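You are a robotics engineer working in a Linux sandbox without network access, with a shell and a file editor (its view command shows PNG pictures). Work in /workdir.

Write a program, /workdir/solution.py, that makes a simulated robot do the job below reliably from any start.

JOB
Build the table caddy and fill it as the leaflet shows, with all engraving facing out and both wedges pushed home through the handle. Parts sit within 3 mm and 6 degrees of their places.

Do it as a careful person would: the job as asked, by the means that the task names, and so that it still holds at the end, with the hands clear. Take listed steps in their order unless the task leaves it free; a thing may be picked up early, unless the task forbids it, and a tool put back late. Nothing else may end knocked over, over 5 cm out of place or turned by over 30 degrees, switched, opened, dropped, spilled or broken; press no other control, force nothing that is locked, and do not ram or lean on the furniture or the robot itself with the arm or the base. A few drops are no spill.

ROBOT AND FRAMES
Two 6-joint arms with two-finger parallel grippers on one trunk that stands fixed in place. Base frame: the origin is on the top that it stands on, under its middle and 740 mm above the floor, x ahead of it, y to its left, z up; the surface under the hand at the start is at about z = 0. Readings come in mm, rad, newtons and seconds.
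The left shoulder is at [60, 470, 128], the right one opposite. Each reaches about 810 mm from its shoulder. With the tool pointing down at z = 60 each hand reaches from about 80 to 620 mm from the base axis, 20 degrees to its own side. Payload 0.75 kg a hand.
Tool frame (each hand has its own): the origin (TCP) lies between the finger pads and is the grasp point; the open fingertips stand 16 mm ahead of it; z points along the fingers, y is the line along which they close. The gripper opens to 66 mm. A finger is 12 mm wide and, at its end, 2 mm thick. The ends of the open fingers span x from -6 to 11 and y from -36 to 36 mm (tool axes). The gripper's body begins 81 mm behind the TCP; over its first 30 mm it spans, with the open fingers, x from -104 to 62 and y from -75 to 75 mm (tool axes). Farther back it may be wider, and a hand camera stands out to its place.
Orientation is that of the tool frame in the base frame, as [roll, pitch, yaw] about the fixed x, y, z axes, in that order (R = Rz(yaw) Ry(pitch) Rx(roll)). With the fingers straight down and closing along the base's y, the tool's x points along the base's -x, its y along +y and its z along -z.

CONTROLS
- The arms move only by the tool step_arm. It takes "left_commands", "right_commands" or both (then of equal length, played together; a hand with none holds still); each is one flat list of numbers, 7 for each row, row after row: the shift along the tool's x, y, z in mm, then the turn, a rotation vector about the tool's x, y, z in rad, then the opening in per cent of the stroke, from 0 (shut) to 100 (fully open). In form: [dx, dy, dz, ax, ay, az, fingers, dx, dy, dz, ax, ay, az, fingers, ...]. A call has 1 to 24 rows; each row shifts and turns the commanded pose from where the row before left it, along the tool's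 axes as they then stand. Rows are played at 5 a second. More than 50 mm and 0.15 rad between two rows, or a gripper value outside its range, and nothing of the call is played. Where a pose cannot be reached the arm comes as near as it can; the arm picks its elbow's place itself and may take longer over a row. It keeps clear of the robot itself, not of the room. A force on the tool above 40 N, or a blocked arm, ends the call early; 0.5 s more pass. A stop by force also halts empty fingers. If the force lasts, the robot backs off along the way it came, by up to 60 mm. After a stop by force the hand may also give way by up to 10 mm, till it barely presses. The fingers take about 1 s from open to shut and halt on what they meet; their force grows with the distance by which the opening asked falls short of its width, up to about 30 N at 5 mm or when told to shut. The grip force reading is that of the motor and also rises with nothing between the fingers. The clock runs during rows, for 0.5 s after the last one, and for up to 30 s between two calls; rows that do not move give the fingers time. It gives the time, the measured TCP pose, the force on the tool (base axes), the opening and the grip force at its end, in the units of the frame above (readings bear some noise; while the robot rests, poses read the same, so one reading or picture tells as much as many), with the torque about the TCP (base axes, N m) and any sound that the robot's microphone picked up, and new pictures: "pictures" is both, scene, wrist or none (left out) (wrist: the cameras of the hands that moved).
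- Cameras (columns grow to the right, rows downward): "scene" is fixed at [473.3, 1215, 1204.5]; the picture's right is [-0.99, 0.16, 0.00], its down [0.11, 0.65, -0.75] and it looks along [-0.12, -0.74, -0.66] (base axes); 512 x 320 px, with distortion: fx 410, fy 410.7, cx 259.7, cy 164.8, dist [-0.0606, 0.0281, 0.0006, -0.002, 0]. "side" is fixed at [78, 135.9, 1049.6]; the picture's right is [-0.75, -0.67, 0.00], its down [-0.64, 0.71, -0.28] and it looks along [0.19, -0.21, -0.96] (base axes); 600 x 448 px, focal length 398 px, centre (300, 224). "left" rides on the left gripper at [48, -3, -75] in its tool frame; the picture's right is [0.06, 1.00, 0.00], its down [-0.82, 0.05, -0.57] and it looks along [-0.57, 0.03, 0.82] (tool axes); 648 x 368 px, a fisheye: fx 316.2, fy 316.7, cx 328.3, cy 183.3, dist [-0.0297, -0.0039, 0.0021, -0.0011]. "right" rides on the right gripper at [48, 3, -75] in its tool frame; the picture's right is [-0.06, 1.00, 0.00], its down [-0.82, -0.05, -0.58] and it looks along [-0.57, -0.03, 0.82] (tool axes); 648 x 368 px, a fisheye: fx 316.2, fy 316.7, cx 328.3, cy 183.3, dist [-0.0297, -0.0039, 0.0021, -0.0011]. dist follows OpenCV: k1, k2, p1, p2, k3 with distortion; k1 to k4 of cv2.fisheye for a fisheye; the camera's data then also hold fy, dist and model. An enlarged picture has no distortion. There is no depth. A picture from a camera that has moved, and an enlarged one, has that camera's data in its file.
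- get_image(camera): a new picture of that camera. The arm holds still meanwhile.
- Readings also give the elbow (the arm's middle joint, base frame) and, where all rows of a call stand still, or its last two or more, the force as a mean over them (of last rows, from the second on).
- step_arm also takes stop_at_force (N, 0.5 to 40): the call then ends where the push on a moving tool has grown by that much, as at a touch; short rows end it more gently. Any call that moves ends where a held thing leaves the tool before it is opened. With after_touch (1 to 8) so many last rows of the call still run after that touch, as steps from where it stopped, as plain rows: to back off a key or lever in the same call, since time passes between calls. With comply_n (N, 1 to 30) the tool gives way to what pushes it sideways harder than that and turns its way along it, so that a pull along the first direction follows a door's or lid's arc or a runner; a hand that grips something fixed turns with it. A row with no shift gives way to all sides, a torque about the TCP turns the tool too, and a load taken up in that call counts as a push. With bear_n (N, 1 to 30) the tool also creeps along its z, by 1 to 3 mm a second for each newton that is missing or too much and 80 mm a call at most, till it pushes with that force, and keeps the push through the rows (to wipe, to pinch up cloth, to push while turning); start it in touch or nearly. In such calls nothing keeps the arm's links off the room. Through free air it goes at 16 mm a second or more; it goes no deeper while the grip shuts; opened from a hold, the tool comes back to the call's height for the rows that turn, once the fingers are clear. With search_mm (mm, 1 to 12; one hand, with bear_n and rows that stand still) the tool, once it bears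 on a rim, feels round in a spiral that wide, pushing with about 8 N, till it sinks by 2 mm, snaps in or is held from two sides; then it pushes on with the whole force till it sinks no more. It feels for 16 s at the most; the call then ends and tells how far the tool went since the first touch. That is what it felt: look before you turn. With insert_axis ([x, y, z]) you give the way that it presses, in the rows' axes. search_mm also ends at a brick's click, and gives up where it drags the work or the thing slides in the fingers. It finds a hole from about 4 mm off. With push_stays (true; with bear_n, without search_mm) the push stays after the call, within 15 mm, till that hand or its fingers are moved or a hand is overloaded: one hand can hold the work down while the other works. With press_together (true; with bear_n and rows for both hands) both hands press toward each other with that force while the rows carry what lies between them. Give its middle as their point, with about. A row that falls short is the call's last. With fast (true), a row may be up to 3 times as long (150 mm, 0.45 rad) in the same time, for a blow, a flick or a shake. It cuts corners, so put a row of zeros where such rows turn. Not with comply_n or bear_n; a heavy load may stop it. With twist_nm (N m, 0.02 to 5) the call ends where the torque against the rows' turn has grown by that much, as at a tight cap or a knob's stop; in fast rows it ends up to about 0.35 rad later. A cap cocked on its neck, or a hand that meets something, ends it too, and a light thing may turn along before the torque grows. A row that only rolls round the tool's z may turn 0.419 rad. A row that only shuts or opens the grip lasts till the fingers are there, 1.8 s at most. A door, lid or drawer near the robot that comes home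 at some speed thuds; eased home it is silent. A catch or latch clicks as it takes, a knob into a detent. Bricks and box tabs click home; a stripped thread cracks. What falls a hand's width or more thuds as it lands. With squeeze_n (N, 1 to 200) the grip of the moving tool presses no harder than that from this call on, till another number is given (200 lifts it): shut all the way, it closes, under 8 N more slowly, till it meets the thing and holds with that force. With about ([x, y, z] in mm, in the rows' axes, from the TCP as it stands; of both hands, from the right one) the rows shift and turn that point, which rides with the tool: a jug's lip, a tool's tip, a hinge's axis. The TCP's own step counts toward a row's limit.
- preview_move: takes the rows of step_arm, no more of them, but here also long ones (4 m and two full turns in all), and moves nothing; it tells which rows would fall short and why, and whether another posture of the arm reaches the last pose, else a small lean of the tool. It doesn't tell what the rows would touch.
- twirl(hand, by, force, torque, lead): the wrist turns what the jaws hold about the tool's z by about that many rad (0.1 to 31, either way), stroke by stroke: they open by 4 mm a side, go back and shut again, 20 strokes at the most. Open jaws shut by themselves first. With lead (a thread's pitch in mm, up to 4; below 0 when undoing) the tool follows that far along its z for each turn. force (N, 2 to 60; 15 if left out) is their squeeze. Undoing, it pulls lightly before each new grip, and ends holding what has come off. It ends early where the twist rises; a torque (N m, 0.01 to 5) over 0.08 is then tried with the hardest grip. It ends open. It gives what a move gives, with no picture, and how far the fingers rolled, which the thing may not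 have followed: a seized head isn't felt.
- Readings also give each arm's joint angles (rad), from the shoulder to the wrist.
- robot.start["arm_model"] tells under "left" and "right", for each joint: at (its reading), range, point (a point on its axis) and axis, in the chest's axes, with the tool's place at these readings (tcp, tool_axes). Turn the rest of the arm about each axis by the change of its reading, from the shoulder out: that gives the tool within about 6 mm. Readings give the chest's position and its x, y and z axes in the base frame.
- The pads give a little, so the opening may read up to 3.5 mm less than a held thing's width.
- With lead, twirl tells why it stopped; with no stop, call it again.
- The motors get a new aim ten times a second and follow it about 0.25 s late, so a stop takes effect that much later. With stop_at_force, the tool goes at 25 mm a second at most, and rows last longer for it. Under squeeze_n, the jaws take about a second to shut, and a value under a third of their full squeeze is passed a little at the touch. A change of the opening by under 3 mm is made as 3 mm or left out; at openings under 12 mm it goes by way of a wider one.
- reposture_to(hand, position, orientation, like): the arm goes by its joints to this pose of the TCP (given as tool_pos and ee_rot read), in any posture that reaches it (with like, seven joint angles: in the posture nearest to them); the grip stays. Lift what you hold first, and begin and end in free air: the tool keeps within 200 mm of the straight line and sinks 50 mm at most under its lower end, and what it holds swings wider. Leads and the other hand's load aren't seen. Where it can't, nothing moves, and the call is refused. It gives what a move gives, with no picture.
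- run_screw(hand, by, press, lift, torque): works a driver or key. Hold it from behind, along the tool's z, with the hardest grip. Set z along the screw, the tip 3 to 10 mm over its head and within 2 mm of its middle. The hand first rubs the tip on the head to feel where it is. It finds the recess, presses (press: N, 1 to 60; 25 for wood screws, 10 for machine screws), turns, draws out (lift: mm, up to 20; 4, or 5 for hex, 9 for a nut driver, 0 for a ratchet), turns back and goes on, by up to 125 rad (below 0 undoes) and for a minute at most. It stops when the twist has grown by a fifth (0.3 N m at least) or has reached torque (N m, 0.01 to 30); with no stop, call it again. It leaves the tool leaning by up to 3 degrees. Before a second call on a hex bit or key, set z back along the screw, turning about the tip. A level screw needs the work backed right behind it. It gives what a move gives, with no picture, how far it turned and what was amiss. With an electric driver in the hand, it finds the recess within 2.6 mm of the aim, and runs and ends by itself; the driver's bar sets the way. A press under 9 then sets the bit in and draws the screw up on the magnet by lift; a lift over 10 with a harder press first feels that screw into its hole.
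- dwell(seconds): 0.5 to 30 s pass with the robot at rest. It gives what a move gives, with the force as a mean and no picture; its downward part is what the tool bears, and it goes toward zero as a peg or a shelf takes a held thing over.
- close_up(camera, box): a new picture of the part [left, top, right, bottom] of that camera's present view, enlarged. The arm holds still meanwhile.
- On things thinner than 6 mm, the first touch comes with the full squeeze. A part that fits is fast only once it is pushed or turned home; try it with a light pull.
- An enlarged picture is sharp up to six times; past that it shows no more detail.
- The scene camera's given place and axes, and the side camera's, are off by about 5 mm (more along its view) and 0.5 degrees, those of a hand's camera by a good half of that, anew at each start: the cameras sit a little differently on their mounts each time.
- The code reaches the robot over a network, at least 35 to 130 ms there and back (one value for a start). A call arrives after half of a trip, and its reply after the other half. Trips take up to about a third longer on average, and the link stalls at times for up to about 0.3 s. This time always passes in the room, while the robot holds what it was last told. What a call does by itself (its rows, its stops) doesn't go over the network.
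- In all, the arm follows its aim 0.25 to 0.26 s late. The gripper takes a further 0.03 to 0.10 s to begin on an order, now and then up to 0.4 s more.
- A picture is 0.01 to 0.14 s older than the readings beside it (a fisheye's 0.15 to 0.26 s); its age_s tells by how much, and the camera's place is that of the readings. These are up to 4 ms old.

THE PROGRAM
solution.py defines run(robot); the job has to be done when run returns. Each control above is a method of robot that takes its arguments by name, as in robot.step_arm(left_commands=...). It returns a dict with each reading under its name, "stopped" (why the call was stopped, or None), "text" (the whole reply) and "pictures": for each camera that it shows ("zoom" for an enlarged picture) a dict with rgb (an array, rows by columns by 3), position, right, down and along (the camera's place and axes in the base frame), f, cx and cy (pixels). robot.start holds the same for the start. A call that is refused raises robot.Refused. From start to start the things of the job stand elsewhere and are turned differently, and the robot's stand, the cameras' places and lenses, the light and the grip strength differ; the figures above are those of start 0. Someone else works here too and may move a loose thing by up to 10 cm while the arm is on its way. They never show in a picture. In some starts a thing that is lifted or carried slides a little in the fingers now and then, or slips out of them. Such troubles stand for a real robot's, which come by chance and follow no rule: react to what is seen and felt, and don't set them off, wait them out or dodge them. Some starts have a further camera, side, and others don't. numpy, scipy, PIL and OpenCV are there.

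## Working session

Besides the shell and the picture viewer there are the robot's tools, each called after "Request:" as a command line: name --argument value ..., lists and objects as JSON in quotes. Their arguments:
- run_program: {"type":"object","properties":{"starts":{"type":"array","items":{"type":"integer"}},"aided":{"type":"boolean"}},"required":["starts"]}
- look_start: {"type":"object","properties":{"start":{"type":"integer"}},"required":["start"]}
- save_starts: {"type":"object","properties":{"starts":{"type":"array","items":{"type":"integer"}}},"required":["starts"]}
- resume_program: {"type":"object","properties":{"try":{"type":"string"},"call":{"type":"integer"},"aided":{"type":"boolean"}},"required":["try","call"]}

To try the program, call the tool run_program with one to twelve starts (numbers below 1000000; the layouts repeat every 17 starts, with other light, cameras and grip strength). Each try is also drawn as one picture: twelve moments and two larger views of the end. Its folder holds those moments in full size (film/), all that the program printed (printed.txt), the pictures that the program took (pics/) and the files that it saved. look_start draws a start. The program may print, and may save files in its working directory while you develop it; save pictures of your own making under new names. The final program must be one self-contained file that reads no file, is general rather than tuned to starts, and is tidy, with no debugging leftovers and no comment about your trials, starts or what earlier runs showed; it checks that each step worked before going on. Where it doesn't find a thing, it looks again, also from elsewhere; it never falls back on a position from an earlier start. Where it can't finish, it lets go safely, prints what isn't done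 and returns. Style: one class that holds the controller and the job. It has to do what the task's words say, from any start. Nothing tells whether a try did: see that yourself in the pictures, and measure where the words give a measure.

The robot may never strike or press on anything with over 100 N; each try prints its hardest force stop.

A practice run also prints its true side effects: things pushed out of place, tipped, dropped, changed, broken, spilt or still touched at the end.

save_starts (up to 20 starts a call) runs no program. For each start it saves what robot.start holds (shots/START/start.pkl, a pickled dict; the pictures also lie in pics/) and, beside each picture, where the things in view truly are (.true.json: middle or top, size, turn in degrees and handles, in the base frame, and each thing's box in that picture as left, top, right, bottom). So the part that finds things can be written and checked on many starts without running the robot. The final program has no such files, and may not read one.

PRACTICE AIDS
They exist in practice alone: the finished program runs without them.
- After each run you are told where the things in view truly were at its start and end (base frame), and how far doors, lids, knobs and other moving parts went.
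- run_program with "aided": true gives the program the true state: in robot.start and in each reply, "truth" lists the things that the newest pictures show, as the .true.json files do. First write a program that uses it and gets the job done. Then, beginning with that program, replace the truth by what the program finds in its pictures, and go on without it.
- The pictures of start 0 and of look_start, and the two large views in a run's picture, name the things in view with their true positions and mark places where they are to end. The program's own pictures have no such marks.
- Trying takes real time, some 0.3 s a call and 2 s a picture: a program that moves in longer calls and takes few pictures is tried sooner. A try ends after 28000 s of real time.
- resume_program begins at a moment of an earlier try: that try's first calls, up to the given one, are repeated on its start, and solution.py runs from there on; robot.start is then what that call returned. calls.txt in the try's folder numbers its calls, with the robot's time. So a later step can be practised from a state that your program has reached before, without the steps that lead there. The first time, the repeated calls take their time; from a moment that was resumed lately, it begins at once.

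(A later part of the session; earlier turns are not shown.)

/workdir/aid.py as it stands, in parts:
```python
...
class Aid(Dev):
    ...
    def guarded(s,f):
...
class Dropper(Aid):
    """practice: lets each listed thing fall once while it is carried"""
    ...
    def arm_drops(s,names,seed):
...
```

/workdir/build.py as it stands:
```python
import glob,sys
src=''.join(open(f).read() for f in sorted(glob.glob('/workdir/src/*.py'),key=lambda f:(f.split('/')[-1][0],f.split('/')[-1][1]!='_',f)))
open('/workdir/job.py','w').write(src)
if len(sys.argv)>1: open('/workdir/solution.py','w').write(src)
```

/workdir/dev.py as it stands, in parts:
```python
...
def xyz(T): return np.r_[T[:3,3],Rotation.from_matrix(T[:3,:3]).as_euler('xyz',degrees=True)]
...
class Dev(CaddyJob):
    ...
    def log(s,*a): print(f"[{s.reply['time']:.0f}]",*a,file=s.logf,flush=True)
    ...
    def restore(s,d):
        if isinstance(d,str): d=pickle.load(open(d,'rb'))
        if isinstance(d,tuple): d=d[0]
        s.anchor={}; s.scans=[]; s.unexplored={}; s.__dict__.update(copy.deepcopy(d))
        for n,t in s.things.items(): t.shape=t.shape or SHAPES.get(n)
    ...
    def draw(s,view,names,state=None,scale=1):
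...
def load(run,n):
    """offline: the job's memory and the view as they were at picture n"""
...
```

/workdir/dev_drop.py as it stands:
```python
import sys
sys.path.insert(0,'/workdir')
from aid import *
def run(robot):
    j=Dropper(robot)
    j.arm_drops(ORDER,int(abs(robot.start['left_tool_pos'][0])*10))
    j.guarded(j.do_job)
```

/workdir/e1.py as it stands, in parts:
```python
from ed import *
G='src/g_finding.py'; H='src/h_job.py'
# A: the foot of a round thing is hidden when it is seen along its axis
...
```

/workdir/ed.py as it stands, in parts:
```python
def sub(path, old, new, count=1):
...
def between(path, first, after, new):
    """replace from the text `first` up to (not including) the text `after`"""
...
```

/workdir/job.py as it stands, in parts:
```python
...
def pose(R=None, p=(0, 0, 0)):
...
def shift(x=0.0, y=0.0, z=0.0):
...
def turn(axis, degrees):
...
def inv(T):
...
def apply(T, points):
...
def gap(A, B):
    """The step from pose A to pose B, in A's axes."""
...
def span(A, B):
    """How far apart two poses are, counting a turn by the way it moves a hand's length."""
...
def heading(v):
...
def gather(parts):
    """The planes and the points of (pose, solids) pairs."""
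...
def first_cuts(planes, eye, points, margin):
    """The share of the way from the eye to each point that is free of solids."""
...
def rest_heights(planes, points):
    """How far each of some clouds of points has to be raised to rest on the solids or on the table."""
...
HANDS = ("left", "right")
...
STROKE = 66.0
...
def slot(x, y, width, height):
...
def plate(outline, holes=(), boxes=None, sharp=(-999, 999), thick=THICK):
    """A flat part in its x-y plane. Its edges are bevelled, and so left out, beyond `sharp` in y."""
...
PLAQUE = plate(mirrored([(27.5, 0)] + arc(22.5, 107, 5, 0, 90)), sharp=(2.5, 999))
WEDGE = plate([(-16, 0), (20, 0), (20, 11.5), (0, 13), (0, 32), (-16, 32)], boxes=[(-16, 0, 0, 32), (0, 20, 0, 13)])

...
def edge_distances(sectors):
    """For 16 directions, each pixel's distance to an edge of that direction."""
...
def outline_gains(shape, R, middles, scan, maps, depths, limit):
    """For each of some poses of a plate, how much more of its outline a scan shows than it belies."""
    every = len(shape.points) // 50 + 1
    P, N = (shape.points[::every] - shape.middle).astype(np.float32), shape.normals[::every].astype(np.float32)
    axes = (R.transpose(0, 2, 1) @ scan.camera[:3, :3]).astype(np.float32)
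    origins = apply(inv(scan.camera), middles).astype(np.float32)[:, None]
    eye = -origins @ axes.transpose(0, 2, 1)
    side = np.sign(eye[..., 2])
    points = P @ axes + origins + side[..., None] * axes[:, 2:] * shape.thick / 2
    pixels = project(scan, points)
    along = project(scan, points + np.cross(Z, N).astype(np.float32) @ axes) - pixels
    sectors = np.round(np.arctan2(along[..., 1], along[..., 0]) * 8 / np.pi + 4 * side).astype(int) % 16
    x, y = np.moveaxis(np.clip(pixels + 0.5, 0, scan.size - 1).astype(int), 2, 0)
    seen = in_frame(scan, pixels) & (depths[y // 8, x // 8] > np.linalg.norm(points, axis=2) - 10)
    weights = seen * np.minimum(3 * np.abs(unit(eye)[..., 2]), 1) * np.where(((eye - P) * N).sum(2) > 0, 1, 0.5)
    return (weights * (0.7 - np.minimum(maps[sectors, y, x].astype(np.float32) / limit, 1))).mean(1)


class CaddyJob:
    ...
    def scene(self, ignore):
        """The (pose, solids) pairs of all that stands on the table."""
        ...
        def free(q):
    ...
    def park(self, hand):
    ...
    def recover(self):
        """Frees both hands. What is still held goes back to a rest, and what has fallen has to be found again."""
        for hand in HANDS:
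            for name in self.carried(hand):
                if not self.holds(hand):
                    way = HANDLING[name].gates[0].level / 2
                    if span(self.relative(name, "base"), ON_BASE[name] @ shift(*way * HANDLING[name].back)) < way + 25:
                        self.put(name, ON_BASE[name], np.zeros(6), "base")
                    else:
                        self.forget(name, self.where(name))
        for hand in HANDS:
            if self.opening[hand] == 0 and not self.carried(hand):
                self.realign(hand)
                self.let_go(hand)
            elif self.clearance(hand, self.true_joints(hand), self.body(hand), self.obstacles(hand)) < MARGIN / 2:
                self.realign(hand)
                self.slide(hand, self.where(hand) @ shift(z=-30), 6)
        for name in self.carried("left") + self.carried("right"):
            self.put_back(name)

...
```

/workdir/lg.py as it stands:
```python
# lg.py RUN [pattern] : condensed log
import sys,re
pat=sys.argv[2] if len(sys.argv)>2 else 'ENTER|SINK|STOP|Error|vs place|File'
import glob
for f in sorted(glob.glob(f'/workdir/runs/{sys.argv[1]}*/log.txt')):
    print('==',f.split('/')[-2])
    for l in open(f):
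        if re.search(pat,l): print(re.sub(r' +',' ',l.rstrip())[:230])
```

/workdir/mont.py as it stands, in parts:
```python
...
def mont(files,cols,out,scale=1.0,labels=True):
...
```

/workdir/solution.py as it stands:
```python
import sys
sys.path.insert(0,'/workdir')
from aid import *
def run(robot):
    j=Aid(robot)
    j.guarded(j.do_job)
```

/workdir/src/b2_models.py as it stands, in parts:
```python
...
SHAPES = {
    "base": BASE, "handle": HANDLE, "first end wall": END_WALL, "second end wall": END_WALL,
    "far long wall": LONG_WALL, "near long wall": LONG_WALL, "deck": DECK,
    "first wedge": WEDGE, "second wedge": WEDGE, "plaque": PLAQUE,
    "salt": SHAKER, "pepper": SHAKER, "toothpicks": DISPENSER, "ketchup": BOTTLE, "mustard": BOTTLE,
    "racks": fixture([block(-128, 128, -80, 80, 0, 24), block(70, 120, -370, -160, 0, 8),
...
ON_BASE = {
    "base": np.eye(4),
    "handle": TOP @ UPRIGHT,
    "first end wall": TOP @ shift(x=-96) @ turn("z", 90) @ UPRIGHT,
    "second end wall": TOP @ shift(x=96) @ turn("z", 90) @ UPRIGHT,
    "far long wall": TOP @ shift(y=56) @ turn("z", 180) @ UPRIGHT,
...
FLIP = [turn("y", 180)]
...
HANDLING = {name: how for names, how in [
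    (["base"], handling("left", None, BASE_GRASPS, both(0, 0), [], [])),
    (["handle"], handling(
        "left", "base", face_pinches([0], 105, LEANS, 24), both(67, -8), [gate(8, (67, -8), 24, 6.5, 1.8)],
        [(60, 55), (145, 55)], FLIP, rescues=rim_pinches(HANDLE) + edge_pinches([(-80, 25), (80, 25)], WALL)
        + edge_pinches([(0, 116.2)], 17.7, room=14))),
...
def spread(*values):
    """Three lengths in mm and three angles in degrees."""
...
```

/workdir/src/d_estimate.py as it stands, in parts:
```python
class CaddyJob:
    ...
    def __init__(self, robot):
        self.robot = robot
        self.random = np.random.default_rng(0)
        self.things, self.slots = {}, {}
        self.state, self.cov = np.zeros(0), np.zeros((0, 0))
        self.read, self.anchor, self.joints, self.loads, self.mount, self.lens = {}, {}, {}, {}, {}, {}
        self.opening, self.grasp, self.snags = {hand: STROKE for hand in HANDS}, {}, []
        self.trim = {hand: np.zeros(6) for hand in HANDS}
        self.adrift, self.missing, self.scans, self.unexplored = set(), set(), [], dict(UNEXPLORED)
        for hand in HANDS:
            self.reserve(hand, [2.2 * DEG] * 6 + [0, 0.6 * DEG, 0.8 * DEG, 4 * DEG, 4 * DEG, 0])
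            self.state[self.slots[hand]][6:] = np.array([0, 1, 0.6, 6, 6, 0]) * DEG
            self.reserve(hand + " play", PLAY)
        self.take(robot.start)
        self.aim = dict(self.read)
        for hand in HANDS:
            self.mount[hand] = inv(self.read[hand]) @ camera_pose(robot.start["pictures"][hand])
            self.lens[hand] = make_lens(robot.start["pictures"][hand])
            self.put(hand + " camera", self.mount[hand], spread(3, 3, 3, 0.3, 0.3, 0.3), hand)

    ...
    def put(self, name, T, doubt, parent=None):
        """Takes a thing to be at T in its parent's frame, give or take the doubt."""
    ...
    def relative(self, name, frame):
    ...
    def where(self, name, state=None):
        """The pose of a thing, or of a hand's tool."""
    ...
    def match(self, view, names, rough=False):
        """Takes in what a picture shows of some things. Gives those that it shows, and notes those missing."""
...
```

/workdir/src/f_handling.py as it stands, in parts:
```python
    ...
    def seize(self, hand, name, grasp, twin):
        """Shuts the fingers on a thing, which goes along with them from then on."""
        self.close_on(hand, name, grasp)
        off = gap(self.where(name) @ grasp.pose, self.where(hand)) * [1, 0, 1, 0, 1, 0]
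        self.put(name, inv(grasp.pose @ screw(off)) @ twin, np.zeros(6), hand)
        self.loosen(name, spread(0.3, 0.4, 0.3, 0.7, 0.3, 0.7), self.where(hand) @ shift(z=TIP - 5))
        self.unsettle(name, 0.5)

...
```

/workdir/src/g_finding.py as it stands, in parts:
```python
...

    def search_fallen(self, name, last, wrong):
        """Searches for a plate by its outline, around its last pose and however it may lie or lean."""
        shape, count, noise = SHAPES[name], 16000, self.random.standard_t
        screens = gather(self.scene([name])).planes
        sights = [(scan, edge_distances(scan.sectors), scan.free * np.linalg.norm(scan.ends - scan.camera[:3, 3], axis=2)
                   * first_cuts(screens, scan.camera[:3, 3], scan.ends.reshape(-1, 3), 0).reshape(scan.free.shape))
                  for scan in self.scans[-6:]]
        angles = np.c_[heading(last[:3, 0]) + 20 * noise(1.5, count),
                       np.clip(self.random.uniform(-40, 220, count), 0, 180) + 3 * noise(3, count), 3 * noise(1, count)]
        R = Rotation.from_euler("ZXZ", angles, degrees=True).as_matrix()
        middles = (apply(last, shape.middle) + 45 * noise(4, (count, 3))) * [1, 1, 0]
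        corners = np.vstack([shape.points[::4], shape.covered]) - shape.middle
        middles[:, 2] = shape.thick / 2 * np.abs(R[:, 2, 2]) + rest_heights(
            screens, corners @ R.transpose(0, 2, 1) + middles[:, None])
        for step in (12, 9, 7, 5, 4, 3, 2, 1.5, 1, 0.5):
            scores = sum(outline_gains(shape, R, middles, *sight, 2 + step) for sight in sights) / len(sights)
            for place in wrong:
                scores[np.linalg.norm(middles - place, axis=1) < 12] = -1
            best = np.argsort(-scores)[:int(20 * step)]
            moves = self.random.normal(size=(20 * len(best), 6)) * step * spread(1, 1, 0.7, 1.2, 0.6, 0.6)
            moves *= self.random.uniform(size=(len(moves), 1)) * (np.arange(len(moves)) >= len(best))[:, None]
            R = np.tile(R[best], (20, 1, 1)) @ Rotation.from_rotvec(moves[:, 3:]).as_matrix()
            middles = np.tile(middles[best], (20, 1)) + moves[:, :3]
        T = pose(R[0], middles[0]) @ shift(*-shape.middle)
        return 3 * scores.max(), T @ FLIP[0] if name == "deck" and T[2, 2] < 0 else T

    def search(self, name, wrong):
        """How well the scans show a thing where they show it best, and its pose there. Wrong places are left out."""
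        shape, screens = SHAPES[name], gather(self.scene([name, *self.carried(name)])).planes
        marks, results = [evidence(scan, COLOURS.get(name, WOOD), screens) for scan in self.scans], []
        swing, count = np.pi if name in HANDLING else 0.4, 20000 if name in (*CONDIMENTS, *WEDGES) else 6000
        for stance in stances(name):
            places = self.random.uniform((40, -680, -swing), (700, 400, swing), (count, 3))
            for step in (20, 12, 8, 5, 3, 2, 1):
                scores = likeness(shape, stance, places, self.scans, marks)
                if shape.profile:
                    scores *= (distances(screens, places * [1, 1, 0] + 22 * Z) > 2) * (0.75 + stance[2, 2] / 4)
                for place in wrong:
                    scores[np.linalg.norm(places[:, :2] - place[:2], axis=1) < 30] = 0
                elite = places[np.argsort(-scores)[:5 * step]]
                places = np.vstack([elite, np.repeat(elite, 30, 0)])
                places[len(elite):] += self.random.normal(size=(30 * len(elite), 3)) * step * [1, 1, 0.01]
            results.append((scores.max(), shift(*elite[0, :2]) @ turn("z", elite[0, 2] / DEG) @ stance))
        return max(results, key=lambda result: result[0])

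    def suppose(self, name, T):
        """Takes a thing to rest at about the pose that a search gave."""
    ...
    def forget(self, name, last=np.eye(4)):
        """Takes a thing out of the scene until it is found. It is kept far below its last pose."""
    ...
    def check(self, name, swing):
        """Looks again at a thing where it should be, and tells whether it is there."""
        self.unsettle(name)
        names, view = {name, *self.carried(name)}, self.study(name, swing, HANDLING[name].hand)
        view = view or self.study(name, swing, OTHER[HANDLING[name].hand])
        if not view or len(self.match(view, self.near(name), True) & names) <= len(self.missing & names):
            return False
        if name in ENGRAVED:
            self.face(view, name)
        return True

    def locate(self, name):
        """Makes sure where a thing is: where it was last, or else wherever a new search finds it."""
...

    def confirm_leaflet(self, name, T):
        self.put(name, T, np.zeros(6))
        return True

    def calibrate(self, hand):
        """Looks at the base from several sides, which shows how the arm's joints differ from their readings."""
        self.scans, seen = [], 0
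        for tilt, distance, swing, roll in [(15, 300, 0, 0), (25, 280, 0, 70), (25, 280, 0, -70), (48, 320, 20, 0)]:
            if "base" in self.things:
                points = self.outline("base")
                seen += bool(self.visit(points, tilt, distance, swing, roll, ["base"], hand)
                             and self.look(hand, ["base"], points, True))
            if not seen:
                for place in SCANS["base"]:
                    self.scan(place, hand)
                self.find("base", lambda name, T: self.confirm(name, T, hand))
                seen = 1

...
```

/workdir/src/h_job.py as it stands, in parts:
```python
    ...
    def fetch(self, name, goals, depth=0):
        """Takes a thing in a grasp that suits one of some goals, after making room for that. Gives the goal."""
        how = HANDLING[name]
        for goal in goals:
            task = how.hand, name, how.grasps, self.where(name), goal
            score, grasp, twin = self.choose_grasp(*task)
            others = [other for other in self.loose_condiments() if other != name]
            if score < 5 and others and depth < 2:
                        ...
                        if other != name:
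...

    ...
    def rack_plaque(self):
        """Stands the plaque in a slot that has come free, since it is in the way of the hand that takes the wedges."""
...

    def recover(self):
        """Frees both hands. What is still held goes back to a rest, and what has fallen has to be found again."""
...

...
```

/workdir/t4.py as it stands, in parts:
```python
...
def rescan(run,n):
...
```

```bash
cd /workdir && cat > e2.py <<'E'
from ed import *
G='src/g_finding.py'; H='src/h_job.py'
between(H,'''        how = HANDLING[name]
        rests = [''','''    def recover(self):''','''        way = HANDLING[name].gates[0].level / 2
        if span(self.relative(name, "base"), ON_BASE[name] @ shift(*way * HANDLING[name].back)) < way + 25:
            self.put(name, ON_BASE[name], np.zeros(6), "base")
        elif span(self.where(name), shift(z=20) @ self.source) < 40:
            self.suppose(name, self.source)
        else:
            self.forget(name, self.where(name))

''')
sub(F,'''        off = gap(self.where(name) @ grasp.pose''','''        self.source = self.where(name) @ twin
        off = gap(self.where(name) @ grasp.pose''')
sub(D,'''self.grasp, self.snags = {hand: STROKE for hand in HANDS}, {}, []''','''self.grasp, self.source, self.snags = {hand: STROKE for hand in HANDS}, {}, None, []''')
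between(G,'''    def search_fallen(self''','''    def search(self, name''','''    def trace(self, name, shape, R, middles, freedom, wrong=()):
        """Refines guesses at a plate's pose by its outline in the last scans. Gives the best score and its pose."""
        screens, sights = gather(self.scene([name])).planes, []
        for scan in self.scans[-8:]:
            eye = scan.camera[:3, 3]
            clear = first_cuts(screens, eye, scan.ends.reshape(-1, 3), 0).reshape(scan.free.shape) * scan.free
            sights.append((scan, edge_distances(scan.sectors), clear * np.linalg.norm(scan.ends - eye, axis=2)))
        for step in (12, 9, 7, 5, 4, 3, 2, 1.5, 1, 0.5):
            gains = sum(outline_gains(shape, R, middles, *sight, 2 + step) for sight in sights) / len(sights)
            scores = 2 * gains.min(1) + gains.max(1)
            for place in wrong:
                scores[np.linalg.norm(middles - place, axis=1) < 12] = -1
            best = np.argsort(-scores)[:int(20 * step)]
            moves = self.random.normal(size=(20 * len(best), 6)) * step * freedom
            moves *= self.random.uniform(size=(len(moves), 1)) * (np.arange(len(moves)) >= len(best))[:, None]
            R = np.tile(R[best], (20, 1, 1)) @ Rotation.from_rotvec(moves[:, 3:]).as_matrix()
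            middles = np.tile(middles[best], (20, 1)) + moves[:, :3]
        return scores.max(), pose(R[0], middles[0]) @ shift(*-shape.middle)

    def search_fallen(self, name, last, wrong):
        """Searches for a plate around its last pose, however it may lie or lean."""
        shape, count, noise = SHAPES[name], 16000, self.random.standard_t
        angles = np.c_[heading(last[:3, 0]) + 20 * noise(1.5, count),
                       np.clip(self.random.uniform(-40, 220, count), 0, 180) + 3 * noise(3, count), 3 * noise(1, count)]
        R = Rotation.from_euler("ZXZ", angles, degrees=True).as_matrix()
        middles = (apply(last, shape.middle) + 45 * noise(4, (count, 3))) * [1, 1, 0]
        probes = np.vstack([shape.points[::4], shape.covered]) - shape.middle
        middles[:, 2] = shape.thick / 2 * np.abs(R[:, 2, 2]) + rest_heights(
            gather(self.scene([name])).planes, probes @ R.transpose(0, 2, 1) + middles[:, None])
        score, T = self.trace(name, shape, R, middles, spread(1, 1, 0.7, 1.2, 0.6, 0.6), wrong)
        return score, T @ FLIP[0] if name == "deck" and T[2, 2] < 0 else T

''')
between(G,'''    def confirm_leaflet(''','''    def calibrate(''','''    def confirm_leaflet(self, name, T):
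        """Settles the leaflet's place by the edges of its front."""
        front = T @ ON_LEAFLET
        middles = front[:3, 3] + self.random.normal(size=(1000, 3)) * [10, 50, 0]
        score, front = self.trace(name, SHEET, np.tile(front[:3, :3], (1000, 1, 1)), middles,
                                  spread(1, 1, 0, 0, 0.25, 0.1))
        T = front @ inv(ON_LEAFLET)
        self.put(name, shift(*T[:2, 3]) @ turn("z", heading(T[:3, 0])), np.zeros(6))
        return score > 0.1

''')
sub(C,'''    """For each of some poses of a plate, how much more of its outline a scan shows than it belies."""''','''    """For poses of a plate, how much more of its outline a scan shows than it belies: lengthwise and crosswise."""''')
sub(C,'''    return (weights * (0.7 - np.minimum(maps[sectors, y, x].astype(np.float32) / limit, 1))).mean(1)
''','''    shares = np.square(N[:, :2]) / np.square(N[:, :2]).sum(0)
    return (weights * (0.7 - np.minimum(maps[sectors, y, x].astype(np.float32) / limit, 1))) @ shares
''')
sub(B,'''WEDGE = plate(''','''SHEET = plate(slot(0, 0, 420, 282), thick=1.0)
ON_LEAFLET = shift(-48.2, 0, 132.5) @ turn("z", -90) @ turn("x", 70)
WEDGE = plate(''')
E
python3 e2.py; python3 build.py; cat > t8.py <<'E'
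from t4 import *
import glob
TR={'040_start1':(549,89,0),'040_start7':(604,106,-2),'040_start8':(599,59,2),'040_start13':(613,-41,0),'040_start14':(593,41,-5),'041_start34':(600,28,-1),'041_start36':(609,30,1),'041_start38':(601,2,-4),'041_start39':(608,6,-2),'041_start40':(607,18,-2),'041_start43':(544,-15,-3)}
for run,tr in TR.items():
    ns=[]
    for l in open(f'runs/{run}/log.txt'):
        if (m:=re.match(r'\[\d+\] scan (\d+)',l)): ns.append(int(m[1]))
        if 'SEARCH leaflet' in l: k=int(l.split()[-2]); break
    S=[rescan(run,n) for n in ns[-k:]]; j=S[-1][0]; j.scans=[s[2] for s in S]
    sc,T=j.search('leaflet',[]); t=time.process_time()
    old=j.trace
    def tr_(*a):
        r=old(*a); j.sc=r[0]; return r
    j.trace=tr_; ok=j.confirm_leaflet('leaflet',T)
    print(run,xyz(T)[[0,1,5]]-tr,xyz(j.where('leaflet'))[[0,1,5]]-tr,round(j.sc,2),f'{time.process_time()-t:.1f}s')
E
python3 t8.py
```

```text
040_start1 [ 1.92 -4.09  0.24] [3.   4.35 1.92] 0.05 2.9s
040_start7 [ -7.49 -11.01  -0.12] [-2.6  -3.78  0.92] 0.07 2.7s
040_start8 [-3.48 -8.69 -2.28] [-2.42 -5.18 -0.73] 0.01 2.2s
040_start13 [ 4.36 -0.38  0.42] [ 9.37  4.72 -0.32] 0.07 2.3s
040_start14 [ -4.98 -29.28   1.02] [-0.52  0.54  1.01] 0.04 2.9s
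041_start34 [ 2.04 -6.94 -0.76] [6.22 0.25 0.1 ] 0.05 2.4s
041_start36 [ -0.58 -30.94   1.36] [ 4.29 -2.28  0.65] 0.04 2.9s
041_start38 [  6.3  -13.24  -0.2 ] [10.31 -7.52  0.2 ] 0.02 2.9s
041_start39 [ -4.18 -50.66   1.67] [-1.3   0.19  0.59] 0.07 2.2s
041_start40 [-2.32 -2.51 -0.09] [0.99 0.85 0.29] 0.1 2.2s
041_start43 [-3.79  0.23 -1.69] [-2.32 -5.06 -0.38] 0.08 2.4s
```

```bash
cd /workdir && python3 - <<'E'
from ed import *
G='src/g_finding.py'
sub(G,'''        score, front = self.trace(name, SHEET, np.tile(front[:3, :3], (1000, 1, 1)), middles,
                                  spread(1, 1, 0, 0, 0.25, 0.1))
''','''        _, front = self.trace(name, SHEET, np.tile(front[:3, :3], (1000, 1, 1)), middles, spread(1, 1, 0, 0, 0.3, 0.1))
''')
sub(G,'''        return score > 0.1

''','''        return True

''')
E
python3 build.py; cat > t9.py <<'E'
# t9.py RUN FALLEN_N [repeats] : offline fallen search on a run's scans
from t4 import *
run,n=sys.argv[1],int(sys.argv[2])
mem,name,last,wrong,ns=pickle.load(open(f'runs/{run}/fallen_{n:03d}.pkl','rb'))
S=[rescan(run,k) for k in ns[-8:]]; j=S[-1][0]; j.scans=[s[2] for s in S]
for k in range(int(sys.argv[3]) if len(sys.argv)>3 else 3):
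    t=time.process_time(); sc,T=j.search_fallen(name,last,[]); print(name,round(sc,2),apply(T,SHAPES[name].middle).round(1),T[:3,2],T[:3,0],f'{time.process_time()-t:.1f}s')
ims=[]
for jj,v,s in S[:6]:
    jj.put(name,T,np.zeros(6)); ims.append(jj.draw(v,[name]))
mont(ims,3 if len(ims)>4 else 2,'v/a.png',1)
E
python3 t9.py 041_start39 125 4; python3 t4.py
```

```text
far long wall 0.32 [416.5 252.7  11.4] [-0.29 -0.01 -0.96] [ 0.   -1.    0.01] 2.5s
far long wall 0.46 [346.  250.   36.2] [-1.    0.    0.04] [-0. -1.  0.] 2.4s
far long wall 0.45 [345.5 250.4  37.8] [-1.   -0.    0.02] [ 0. -1.  0.] 2.5s
far long wall 0.35 [344.7 249.5  39.7] [-1.   -0.01  0.01] [ 0.01 -1.   -0.  ] 2.6s
[53, 54, 55, 57, 58, 60, 61, 63, 64, 66, 67, 69, 70, 72, 73, 75, 76, 78, 79, 80, 81, 82, 84, 85, 87, 88, 90, 91, 93, 94, 96, 97, 99, 100, 102, 103, 105, 106, 107, 108, 109, 111, 112, 114, 115, 117, 118, 120, 121, 123, 124, 126, 127, 129, 130, 132, 133, 134, 135, 136, 138, 139, 141, 142, 144, 145, 147, 148, 150, 151, 153, 154, 156, 157, 159, 160]
0.39 [332.7   9.8  32.7] [-1.    0.04  0.02] [-0.03 -1.    0.03] 1.8s
0.37 [332.5   9.6  31.6] [-1.    0.05  0.01] [-0.05 -1.   -0.01] 1.7s
0.39 [333.4  11.3  29.3] [-1.    0.03  0.  ] [-0.03 -1.    0.01] 2.2s
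0.38 [333.2  10.2  28.9] [-1.    0.04  0.01] [-0.04 -1.    0.02] 2.2s
255.752
```

```bash
cd /workdir && sed -i 's/s.anchor={}; s.scans=\[\]; s.unexplored={};/s.anchor={}; s.scans=[]; s.unexplored={}; s.snags=[];/' dev.py && python3 t5.py | grep -c "RESCUE" && cp dev_drop.py solution.py && rm -rf runs/0[0-3]*/views runs/0[0-3]*/pics && du -sh runs
```

```text
5
8.9G	runs
```

Request:
run_program --starts '[44,45,46,49]' --aided true

```text
start 44: the program ran to its end; ended at 581 s after 270 calls; force stops 0; side effects: none; picture: runs/042_start44/film.png
truly, at the start (base frame, mm): caddy base middle [199.0, -98.0, 5.0], turned -86.0 degrees; caddy end wall middle [190.0, 195.0, 40.0], turned -90.0 degrees; engraved caddy wall middle [300.0, 195.0, 37.0], turned -90.0 degrees; caddy end wall middle [245.0, 195.0, 40.0], turned -90.0 degrees; engraved caddy wall middle [355.0, 195.0, 37.0], turned -90.0 degrees; caddy handle middle [410.0, 195.0, 75.0], turned -90.0 degrees; ketchup bottle middle [382.0, -510.0, 73.0], turned 110.0 degrees; mustard bottle middle [389.0, -228.0, 73.0], turned -94.0 degrees; salt shaker middle [411.0, -394.0, 44.0], turned 88.0 degrees; pepper shaker middle [182.0, -549.0, 44.0], turned -39.0 degrees; toothpick dispenser middle [381.0, -449.0, 44.0], turned 88.0 degrees; caddy deck middle [265.0, -340.0, 23.0], turned -90.0 degrees; caddy wedge middle [395.0, -87.0, 24.0], turned -90.0 degrees; caddy wedge middle [395.0, -152.0, 24.0], turned -90.0 degrees; menu plaque middle [395.0, 0.0, 64.0], turned -90.0 degrees; caddy leaflet middle [564.0, -30.0, 133.0], turned -91.0 degrees
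truly, at the end (base frame, mm): caddy base middle [222.0, 11.0, 5.0], turned -1.0 degrees; caddy end wall middle [226.0, 136.0, 33.0], turned -85.0 degrees; engraved caddy wall middle [300.0, 195.0, 37.0], turned -90.0 degrees; caddy end wall middle [246.0, 195.0, 40.0], turned -90.0 degrees; engraved caddy wall middle [355.0, 195.0, 37.0], turned -90.0 degrees; caddy handle middle [222.0, 11.0, 69.0], turned -1.0 degrees; ketchup bottle middle [382.0, -510.0, 73.0], turned 110.0 degrees; mustard bottle middle [389.0, -228.0, 73.0], turned -94.0 degrees; salt shaker middle [411.0, -394.0, 44.0], turned 88.0 degrees; pepper shaker middle [182.0, -549.0, 44.0], turned -39.0 degrees; toothpick dispenser middle [381.0, -449.0, 44.0], turned 88.0 degrees; caddy deck middle [265.0, -340.0, 23.0], turned -90.0 degrees; caddy wedge middle [395.0, -89.0, 24.0], turned -90.0 degrees; caddy wedge middle [395.0, -152.0, 24.0], turned -90.0 degrees; menu plaque middle [398.0, 3.0, 64.0], turned -90.0 degrees
Stopped, since no room to handle the first end wall. Not in place: first end wall, second end wall, near long wall, far long wall, deck, second wedge, first wedge, salt, pepper, toothpicks, ketchup, mustard, plaque.

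start 45: the program ran to its end; ended at 1272 s after 583 calls; force stops 0; side effects: none; picture: runs/042_start45/film.png
truly, at the start (base frame, mm): caddy base middle [209.0, 40.0, 5.0], turned -124.0 degrees; caddy end wall middle [190.0, 295.0, 40.0], turned -90.0 degrees; engraved caddy wall middle [300.0, 295.0, 37.0], turned -90.0 degrees; caddy end wall middle [245.0, 295.0, 40.0], turned -90.0 degrees; engraved caddy wall middle [355.0, 295.0, 37.0], turned -90.0 degrees; caddy handle middle [410.0, 295.0, 75.0], turned -90.0 degrees; ketchup bottle middle [608.0, -355.0, 73.0], turned 85.0 degrees; mustard bottle middle [375.0, -220.0, 73.0], turned -106.0 degrees; salt shaker middle [338.0, -500.0, 44.0], turned -126.0 degrees; pepper shaker middle [543.0, -396.0, 44.0], turned 22.0 degrees; toothpick dispenser middle [434.0, -397.0, 44.0], turned 73.0 degrees; caddy deck middle [265.0, -240.0, 23.0], turned -90.0 degrees; caddy wedge middle [395.0, 13.0, 24.0], turned -90.0 degrees; caddy wedge middle [395.0, -52.0, 24.0], turned -90.0 degrees; menu plaque middle [395.0, 100.0, 64.0], turned -90.0 degrees; caddy leaflet middle [540.0, 74.0, 133.0], turned -94.0 degrees
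truly, at the end (base frame, mm): caddy base middle [226.0, 19.0, 5.0], turned -178.0 degrees; caddy end wall middle [322.0, 22.0, 34.0], turned -88.0 degrees; engraved caddy wall middle [299.0, 295.0, 37.0], turned -90.0 degrees; caddy end wall middle [131.0, 16.0, 34.0], turned -88.0 degrees; engraved caddy wall middle [323.0, 306.0, 30.0], turned -90.0 degrees; caddy handle middle [227.0, 19.0, 69.0], turned 2.0 degrees; ketchup bottle middle [608.0, -355.0, 73.0], turned 85.0 degrees; mustard bottle middle [375.0, -220.0, 73.0], turned -106.0 degrees; salt shaker middle [338.0, -500.0, 44.0], turned -126.0 degrees; pepper shaker middle [543.0, -396.0, 44.0], turned 22.0 degrees; toothpick dispenser middle [434.0, -397.0, 44.0], turned 73.0 degrees; caddy deck middle [265.0, -240.0, 23.0], turned -90.0 degrees; caddy wedge middle [395.0, 13.0, 24.0], turned -90.0 degrees; caddy wedge middle [395.0, -52.0, 24.0], turned -90.0 degrees; menu plaque middle [395.0, 100.0, 64.0], turned -90.0 degrees; caddy leaflet middle [540.0, 74.0, 133.0], turned -94.0 degrees
Stopped, since no room to handle the near long wall. Not in place: near long wall, far long wall, deck, second wedge, first wedge, salt, pepper, toothpicks, ketchup, mustard, plaque.

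start 46: the program ran to its end; ended at 348 s after 158 calls; force stops 0; side effects: none; picture: runs/042_start46/film.png
truly, at the start (base frame, mm): caddy base middle [254.0, 2.0, 5.0], turned -44.0 degrees; caddy end wall middle [240.0, 245.0, 40.0], turned -90.0 degrees; engraved caddy wall middle [350.0, 245.0, 37.0], turned -90.0 degrees; caddy end wall middle [295.0, 245.0, 40.0], turned -90.0 degrees; engraved caddy wall middle [405.0, 245.0, 37.0], turned -90.0 degrees; caddy handle middle [460.0, 245.0, 75.0], turned -90.0 degrees; ketchup bottle middle [508.0, -183.0, 73.0], turned 167.0 degrees; mustard bottle middle [509.0, -412.0, 73.0], turned 89.0 degrees; salt shaker middle [284.0, -519.0, 44.0], turned 131.0 degrees; pepper shaker middle [395.0, -448.0, 44.0], turned -107.0 degrees; toothpick dispenser middle [493.0, -263.0, 44.0], turned 155.0 degrees; caddy deck middle [315.0, -290.0, 23.0], turned -90.0 degrees; caddy wedge middle [445.0, -37.0, 24.0], turned -90.0 degrees; caddy wedge middle [445.0, -102.0, 24.0], turned -90.0 degrees; menu plaque middle [445.0, 50.0, 64.0], turned -90.0 degrees; caddy leaflet middle [608.0, 90.0, 133.0], turned -88.0 degrees
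truly, at the end (base frame, mm): caddy base middle [218.0, 5.0, 5.0], turned -2.0 degrees; caddy end wall middle [240.0, 245.0, 40.0], turned -90.0 degrees; engraved caddy wall middle [350.0, 245.0, 37.0], turned -90.0 degrees; caddy end wall middle [295.0, 245.0, 40.0], turned -90.0 degrees; engraved caddy wall middle [405.0, 245.0, 37.0], turned -90.0 degrees; caddy handle middle [518.0, 101.0, 53.0], turned -91.0 degrees; ketchup bottle middle [508.0, -183.0, 73.0], turned 167.0 degrees; mustard bottle middle [509.0, -412.0, 73.0], turned 89.0 degrees; salt shaker middle [284.0, -519.0, 44.0], turned 131.0 degrees; pepper shaker middle [395.0, -448.0, 44.0], turned -107.0 degrees; toothpick dispenser middle [493.0, -263.0, 44.0], turned 155.0 degrees; caddy deck middle [315.0, -290.0, 23.0], turned -90.0 degrees; caddy wedge middle [445.0, -37.0, 24.0], turned -90.0 degrees; caddy wedge middle [445.0, -102.0, 24.0], turned -90.0 degrees; menu plaque middle [445.0, 50.0, 64.0], turned -90.0 degrees; caddy leaflet middle [609.0, 90.0, 133.0], turned -87.0 degrees
Stopped, since no room to handle the handle. Not in place: handle, first end wall, second end wall, near long wall, far long wall, deck, second wedge, first wedge, salt, pepper, toothpicks, ketchup, mustard, plaque.

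start 49: the program ran to its end; ended at 860 s after 403 calls; force stops 0; side effects: none; picture: runs/042_start49/film.png
truly, at the start (base frame, mm): caddy base middle [186.0, -67.0, 5.0], turned -64.0 degrees; caddy end wall middle [190.0, 245.0, 40.0], turned -90.0 degrees; engraved caddy wall middle [300.0, 245.0, 37.0], turned -90.0 degrees; caddy end wall middle [245.0, 245.0, 40.0], turned -90.0 degrees; engraved caddy wall middle [355.0, 245.0, 37.0], turned -90.0 degrees; caddy handle middle [410.0, 245.0, 75.0], turned -90.0 degrees; ketchup bottle middle [341.0, -555.0, 73.0], turned -152.0 degrees; mustard bottle middle [399.0, -189.0, 73.0], turned 80.0 degrees; salt shaker middle [378.0, -365.0, 44.0], turned -136.0 degrees; pepper shaker middle [437.0, -451.0, 44.0], turned 36.0 degrees; toothpick dispenser middle [339.0, -474.0, 44.0], turned 167.0 degrees; caddy deck middle [265.0, -290.0, 23.0], turned -90.0 degrees; caddy wedge middle [395.0, -37.0, 24.0], turned -90.0 degrees; caddy wedge middle [395.0, -102.0, 24.0], turned -90.0 degrees; menu plaque middle [395.0, 50.0, 64.0], turned -90.0 degrees
truly, at the end (base frame, mm): caddy base middle [222.0, 15.0, 5.0], turned 0.0 degrees; caddy end wall middle [318.0, 14.0, 34.0], turned -90.0 degrees; engraved caddy wall middle [300.0, 257.0, 37.0], turned -90.0 degrees; caddy end wall middle [234.0, 62.0, 74.0], turned 90.0 degrees; engraved caddy wall middle [356.0, 245.0, 37.0], turned -90.0 degrees; caddy handle middle [221.0, 11.0, 69.0], turned 0.0 degrees; ketchup bottle middle [341.0, -555.0, 73.0], turned -152.0 degrees; mustard bottle middle [399.0, -189.0, 73.0], turned 80.0 degrees; salt shaker middle [378.0, -365.0, 44.0], turned -136.0 degrees; pepper shaker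 middle [437.0, -451.0, 44.0], turned 36.0 degrees; toothpick dispenser middle [339.0, -474.0, 44.0], turned 167.0 degrees; caddy deck middle [265.0, -290.0, 23.0], turned -90.0 degrees; caddy wedge middle [395.0, -37.0, 24.0], turned -90.0 degrees; caddy wedge middle [395.0, -102.0, 24.0], turned -90.0 degrees; menu plaque middle [395.0, 50.0, 64.0], turned -90.0 degrees
Stopped, since no room to handle the second end wall. Not in place: second end wall, near long wall, far long wall, deck, second wedge, first wedge, salt, pepper, toothpicks, ketchup, mustard, plaque.
```

```bash
cd /workdir; python3 lg.py 042 'NOTE|FALLEN|RESCUE|MEET|SEIZED|HOME|CHECK (?!base)' | sed 's/| step.*//' | cut -c1-130 | awk '{k=$2 $3 $4} k!=p {print} {p=k}' | head -120
```

```text
== 042_start44
[237] CHECK handle 30 True [412.4 195.1 74.9] n [-1. 0. -0.]
[256] SEIZED left handle opening 4.7
[263] NOTE DROP handle 0.64 [302. -19. 94. 97. 10. 152.]
[263] NOTE dropped 
[294] FALLEN handle 0.12 [357. -85. 35.] n [-0.26 -0.12 0.96] x [-0.87 0.45 -0.19] 4 3.0s
[307] CHECK handle 35 True [359.5 -86.9 31.2] n [-0.33 -0.19 0.93]
[311] CHECK handle 0 True [359.8 -86.9 31. ] n [-0.33 -0.19 0.93]
[315] CHECK handle -35 True [359.9 -86.8 30.9] n [-0.32 -0.19 0.93]
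[336] SEIZED right handle opening 48.6
[338] MEET handle 1 [ 0. 105. 0.] [423. -11. 222. 53. -32. 45.] 0.8s
[370] SEIZED left handle opening 4.7
[383] RESCUE handle True
[460] HOME handle
[471] CHECK first end wall 30 True [193.2 195.8 40.2] n [-1. 0. 0.]
[494] SEIZED left first end wall opening 4.4
[499] NOTE DROP first end wall 0.51 [311. 90. 139. 89. 1. -91.]
[499] NOTE dropped 
[528] FALLEN first end wall 0.41 [230. 136. 33.] n [-0.78 -0.09 0.62] x [ 0.08 -1. -0.04] 4 2.5s
[538] CHECK first end wall 35 True [229.6 136.4 33.3] n [-0.79 -0.1 0.61]
[548] RESCUE first end wall False
[548] NOTE no room to handle the first end wall 
[552] CHECK first end wall 30 True [229.6 136.6 33.5] n [-0.79 -0.1 0.61]
[556] RESCUE first end wall False
[556] NOTE no room to handle the first end wall 
[560] CHECK first end wall 30 True [229.6 136.6 33.5] n [-0.79 -0.1 0.61]
[562] RESCUE first end wall False
[562] NOTE no room to handle the first end wall 
[566] CHECK first end wall 30 True [229.6 136.7 33.5] n [-0.79 -0.1 0.61]
[570] RESCUE first end wall False
[570] NOTE no room to handle the first end wall 
[573] CHECK first end wall 30 True [229.6 136.7 33.5] n [-0.79 -0.1 0.61]
[577] RESCUE first end wall False
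[577] NOTE no room to handle the first end wall 
== 042_start45
[217] CHECK handle 30 True [411.6 289. 75.5] n [-1. 0.01 -0.01]
[237] SEIZED left handle opening 4.9
[247] NOTE DROP handle 1.0 [ 229. 19. 34. 89. -0. -179.]
[247] NOTE dropped 
[256] CHECK handle 30 False [228.5 11.9 68.9] n [-0.01 1. 0. ]
[259] CHECK handle 55 False [228.5 12. 68.9] n [-0.01 1. 0. ]
[286] FALLEN handle 0.38 [233. -51. 13.] n [-0.02 -0. 1. ] x [-1. 0.03 -0.02] 4 2.2s
[298] CHECK handle 35 True [232.8 -50.6 13. ] n [-0.01 -0. 1. ]
[301] CHECK handle 0 True [232.8 -50.4 13.1] n [-0.01 -0. 1. ]
[304] CHECK handle -35 True [232.9 -50.5 13.4] n [-0.01 -0. 1. ]
[326] SEIZED right handle opening 49.0
[328] MEET handle 1 [ 0. 105. 0.] [215. -85. 262. 43. 37. 10.] 1.4s
[362] SEIZED left handle opening 4.9
[376] RESCUE handle True
[441] HOME handle
[454] CHECK first end wall 30 True [192.8 291.5 40. ] n [-1. 0.01 -0. ]
[474] SEIZED left first end wall opening 4.6
[482] NOTE DROP first end wall 1.0 [341. 19. 39. 90. 1. -88.]
[482] NOTE dropped 
[509] FALLEN first end wall 0.42 [339. 26. 36.] n [-1. -0.03 -0.06] x [ 0.03 -1. -0.01] 4 2.8s
[520] CHECK first end wall 35 True [336.8 26.1 35.4] n [-1. -0.02 -0.01]
[544] SEIZED left first end wall opening 4.6
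[588] HOME first end wall
[601] CHECK second end wall 30 True [247.7 291. 40. ] n [-1. 0.01 0.01]
[622] SEIZED left second end wall opening 4.6
[630] NOTE DROP second end wall 1.0 [117. 13. 40. 90. 0. -88.]
[630] NOTE dropped 
[658] FALLEN second end wall 0.82 [85. 25. 2.] n [-0.02 -0.01 -1. ] x [ 0.04 -1. 0. ] 4 2.4s
[671] CHECK second end wall 35 True [84.2 25. 2. ] n [ 0. -0. -1.]
[697] SEIZED left second end wall opening 49.0
[699] MEET second end wall 44 [ 1. 16. 0.] [308. 35. 292. -83. 56. -75.] 1.2s
[740] SEIZED right second end wall opening 4.6
[753] MEET second end wall 1 [-20. 30. 0.] [394. -4. 245. -84. 72. -84.] 1.2s
[783] SEIZED left second end wall opening 4.6
[795] RESCUE second end wall True
[862] HOME second end wall
[873] CHECK near long wall 30 True [357.1 290.6 38.2] n [-1. 0.01 -0.01]
[898] SEIZED left near long wall opening 4.6
[903] NOTE DROP near long wall 0.25 [345. 276. 96. 88. 2. -98.]
[903] NOTE dropped 
[939] FALLEN near long wall 0.27 [381. 294. 23.] n [ 0.07 -0.17 0.98] x [ 0.05 -0.98 -0.17] 4 3.3s
[949] CHECK near long wall 35 False [381.3 294.3 22.6] n [ 0.07 -0.17 0.98]
[984] NOTE the fingers missed the near long wall 
[990] CHECK near long wall 30 False [380.3 291.5 22.6] n [-0.06 0.17 -0.98]
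[1019] FALLEN near long wall 0.37 [391. 286. 18.] n [-0.02 0.01 1. ] x [ 0.01 1. -0.01] 4 2.5s
[1029] CHECK near long wall 35 False [390.7 286.3 17.5] n [-0.02 0.01 1. ]
[1047] FALLEN near long wall 0.3 [368. 295. 18.] n [-0.02 0.13 -0.99] x [-0.03 0.99 0.13] 6 3.6s
[1058] CHECK near long wall 35 False [367.8 295.3 18. ] n [-0.02 0.13 -0.99]
[1078] FALLEN near long wall 0.24 [376. 286. 14.] n [0.09 0.03 1. ] x [ 0.02 1. -0.04] 8 4.4s
[1090] CHECK near long wall 35 False [375.9 286.1 13.9] n [0.09 0.03 1. ]
[1111] FALLEN near long wall 0.24 [380. 280. 24.] n [-0.03 -0.01 -1. ] x [ 0.01 1. -0.01] 10 5.7s
[1126] CHECK near long wall 35 True [380.8 280.7 23.2] n [-0.06 0.04 -1. ]
[1166] NOTE the fingers missed the near long wall 
[1172] CHECK near long wall 30 True [381.5 281.5 21.8] n [-0.05 0.04 -1. ]
[1177] RESCUE near long wall False
[1177] NOTE no room to handle the near long wall 
[1182] CHECK near long wall 30 False [381.5 281.5 21.8] n [-0.05 0.04 -1. ]
[1209] FALLEN near long wall 0.32 [389. 287. 21.] n [0.03 0.03 1. ] x [ 0.02 1. -0.03] 4 2.0s
[1218] CHECK near long wall 35 False [389. 287.2 21.5] n [0.03 0.03 1. ]
[1237] FALLEN near long wall 0.42 [326. 301. 31.] n [ 0.7 -0.01 0.72] x [0.01 1. 0. ] 6 3.5s
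[1248] CHECK near long wall 35 True [325.1 302. 32.2] n [-0.73 0. -0.69]
[1259] RESCUE near long wall False
[1259] NOTE no room to handle the near long wall 
[1263] CHECK near long wall 30 True [324.9 301.8 32.3] n [-0.73 0. -0.69]
[1267] RESCUE near long wall False
[1267] NOTE no room to handle the near long wall 
== 042_start46
[230] CHECK handle 30 True [459.4 250.7 74.1] n [-1. -0.01 -0. ]
[250] SEIZED left handle opening 4.7
[255] NOTE DROP handle 0.38 [445. 86. 162. 83. 18. 112.]
[255] NOTE dropped 
[282] FALLEN handle 0.62 [519. 107. 52.] n [ 0.73 0.05 -0.69] x [0.01 1. 0.08] 4 2.6s
[293] CHECK handle 35 True [518.9 106.7 53. ] n [ 0.73 0.04 -0.68]
[296] CHECK handle 0 True [518.9 107.2 52.7] n [ 0.73 0.04 -0.69]
[299] CHECK handle -35 True [519.3 107.1 52.6] n [ 0.72 0.04 -0.69]
[303] RESCUE handle False
[303] NOTE no room to handle the handle 
[310] CHECK handle 30 True [518.9 106.7 52.6] n [ 0.72 0.04 -0.69]
[316] RESCUE handle False
[316] NOTE no room to handle the handle 
[321] CHECK handle 30 True [519. 106.6 52.7] n [ 0.72 0.04 -0.69]
[325] RESCUE handle False
[325] NOTE no room to handle the handle 
[329] CHECK handle 30 True [518.9 106.7 52.6] n [ 0.72 0.04 -0.69]
[334] RESCUE handle False
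```

```bash
cd /workdir && python3 - <<'E'
import cv2,glob
from mont import mont
ims=[cv2.imread(f'runs/042_start{s}/film.png')[600:,:640] for s in (44,45,46,49)]
import os
print(sorted(os.listdir('runs/042_start44/film')))
ims=[cv2.imread(sorted(glob.glob(f'runs/042_start{s}/film/*'))[-1]) for s in (44,45,46,49)]
print(ims[0].shape); mont(ims,2,'v/a.png',1.3)
E
```

```text
['00_0s.png', '01_26s.png', '02_53s.png', '03_84s.png', '04_110s.png', '05_148s.png', '06_185s.png', '07_237s.png', '08_302s.png', '09_381s.png', '10_475s.png', '11_581s.png']
(400, 640, 3)
```

View /workdir/v/a.png

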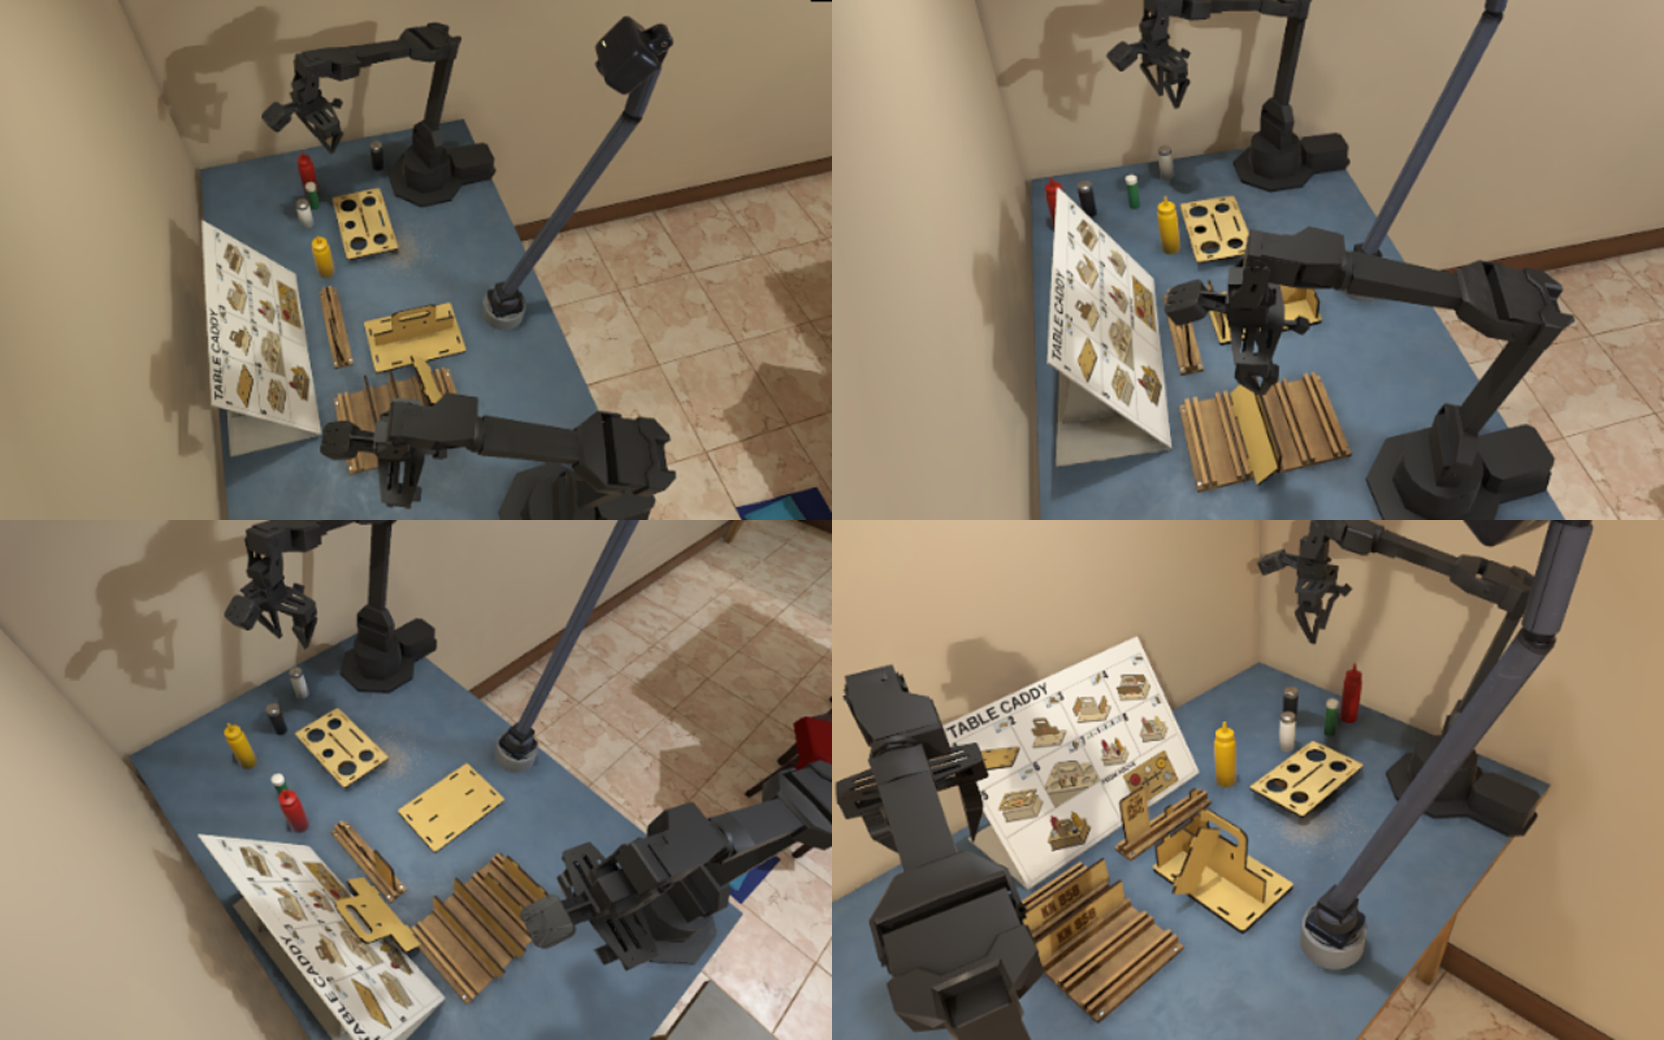

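```bash
cd /workdir && cat >> aid.py <<'E'
    def install(s,name):
        try: super().install(name)
        except RuntimeError as e:
            if name not in (*WEDGES,*CONDIMENTS,'plaque'): raise
            s.log('NOTE FAILED',name,e)
def find_mark(robot,pattern):
    import glob
    for f in sorted(glob.glob('/workdir/runs/'+pattern)):
        d=pickle.load(open(f,'rb'))
        if abs(d['reply']['time']-robot.start['time'])<0.3 and np.allclose(d['reply']['left_tool_pos'],robot.start['left_tool_pos'],atol=2): return f
def go_on(j,names):
    try:
        for name in names:
            if name==WEDGES[0] and span(j.relative('plaque','racks'),SPARE_SLOT)>30: j.rack_plaque()
            j.install(name)
    except RuntimeError as e: j.log('NOTE FAILED',e); print('failed',e)
    j.recover(); j.park('left'); j.park('right')
E
cat > dev_res.py <<'E'
import sys
sys.path.insert(0,'/workdir')
from aid import *
def run(robot):
    j=Dropper(robot,find_mark(robot,'041*/mark_deck.pkl'))
    j.arm_drops(ORDER,int(robot.start['time']))
    j.guarded(lambda: go_on(j,ORDER[6:]))
E
cp dev_res.py solution.py; grep -H "MARK deck\|MARK far_long" runs/041*/log.txt
```

```text
runs/041_start34/log.txt:[711] MARK far_long_wall call 380
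runs/041_start34/log.txt:[820] MARK deck call 442
runs/041_start36/log.txt:[724] MARK far_long_wall call 384
runs/041_start36/log.txt:[835] MARK deck call 447
runs/041_start38/log.txt:[776] MARK far_long_wall call 409
runs/041_start38/log.txt:[884] MARK deck call 472
runs/041_start39/log.txt:[908] MARK far_long_wall call 481
runs/041_start39/log.txt:[1011] MARK deck call 540
runs/041_start40/log.txt:[897] MARK far_long_wall call 477
runs/041_start40/log.txt:[1006] MARK deck call 540
runs/041_start43/log.txt:[956] MARK far_long_wall call 540
runs/041_start43/log.txt:[1070] MARK deck call 604
```

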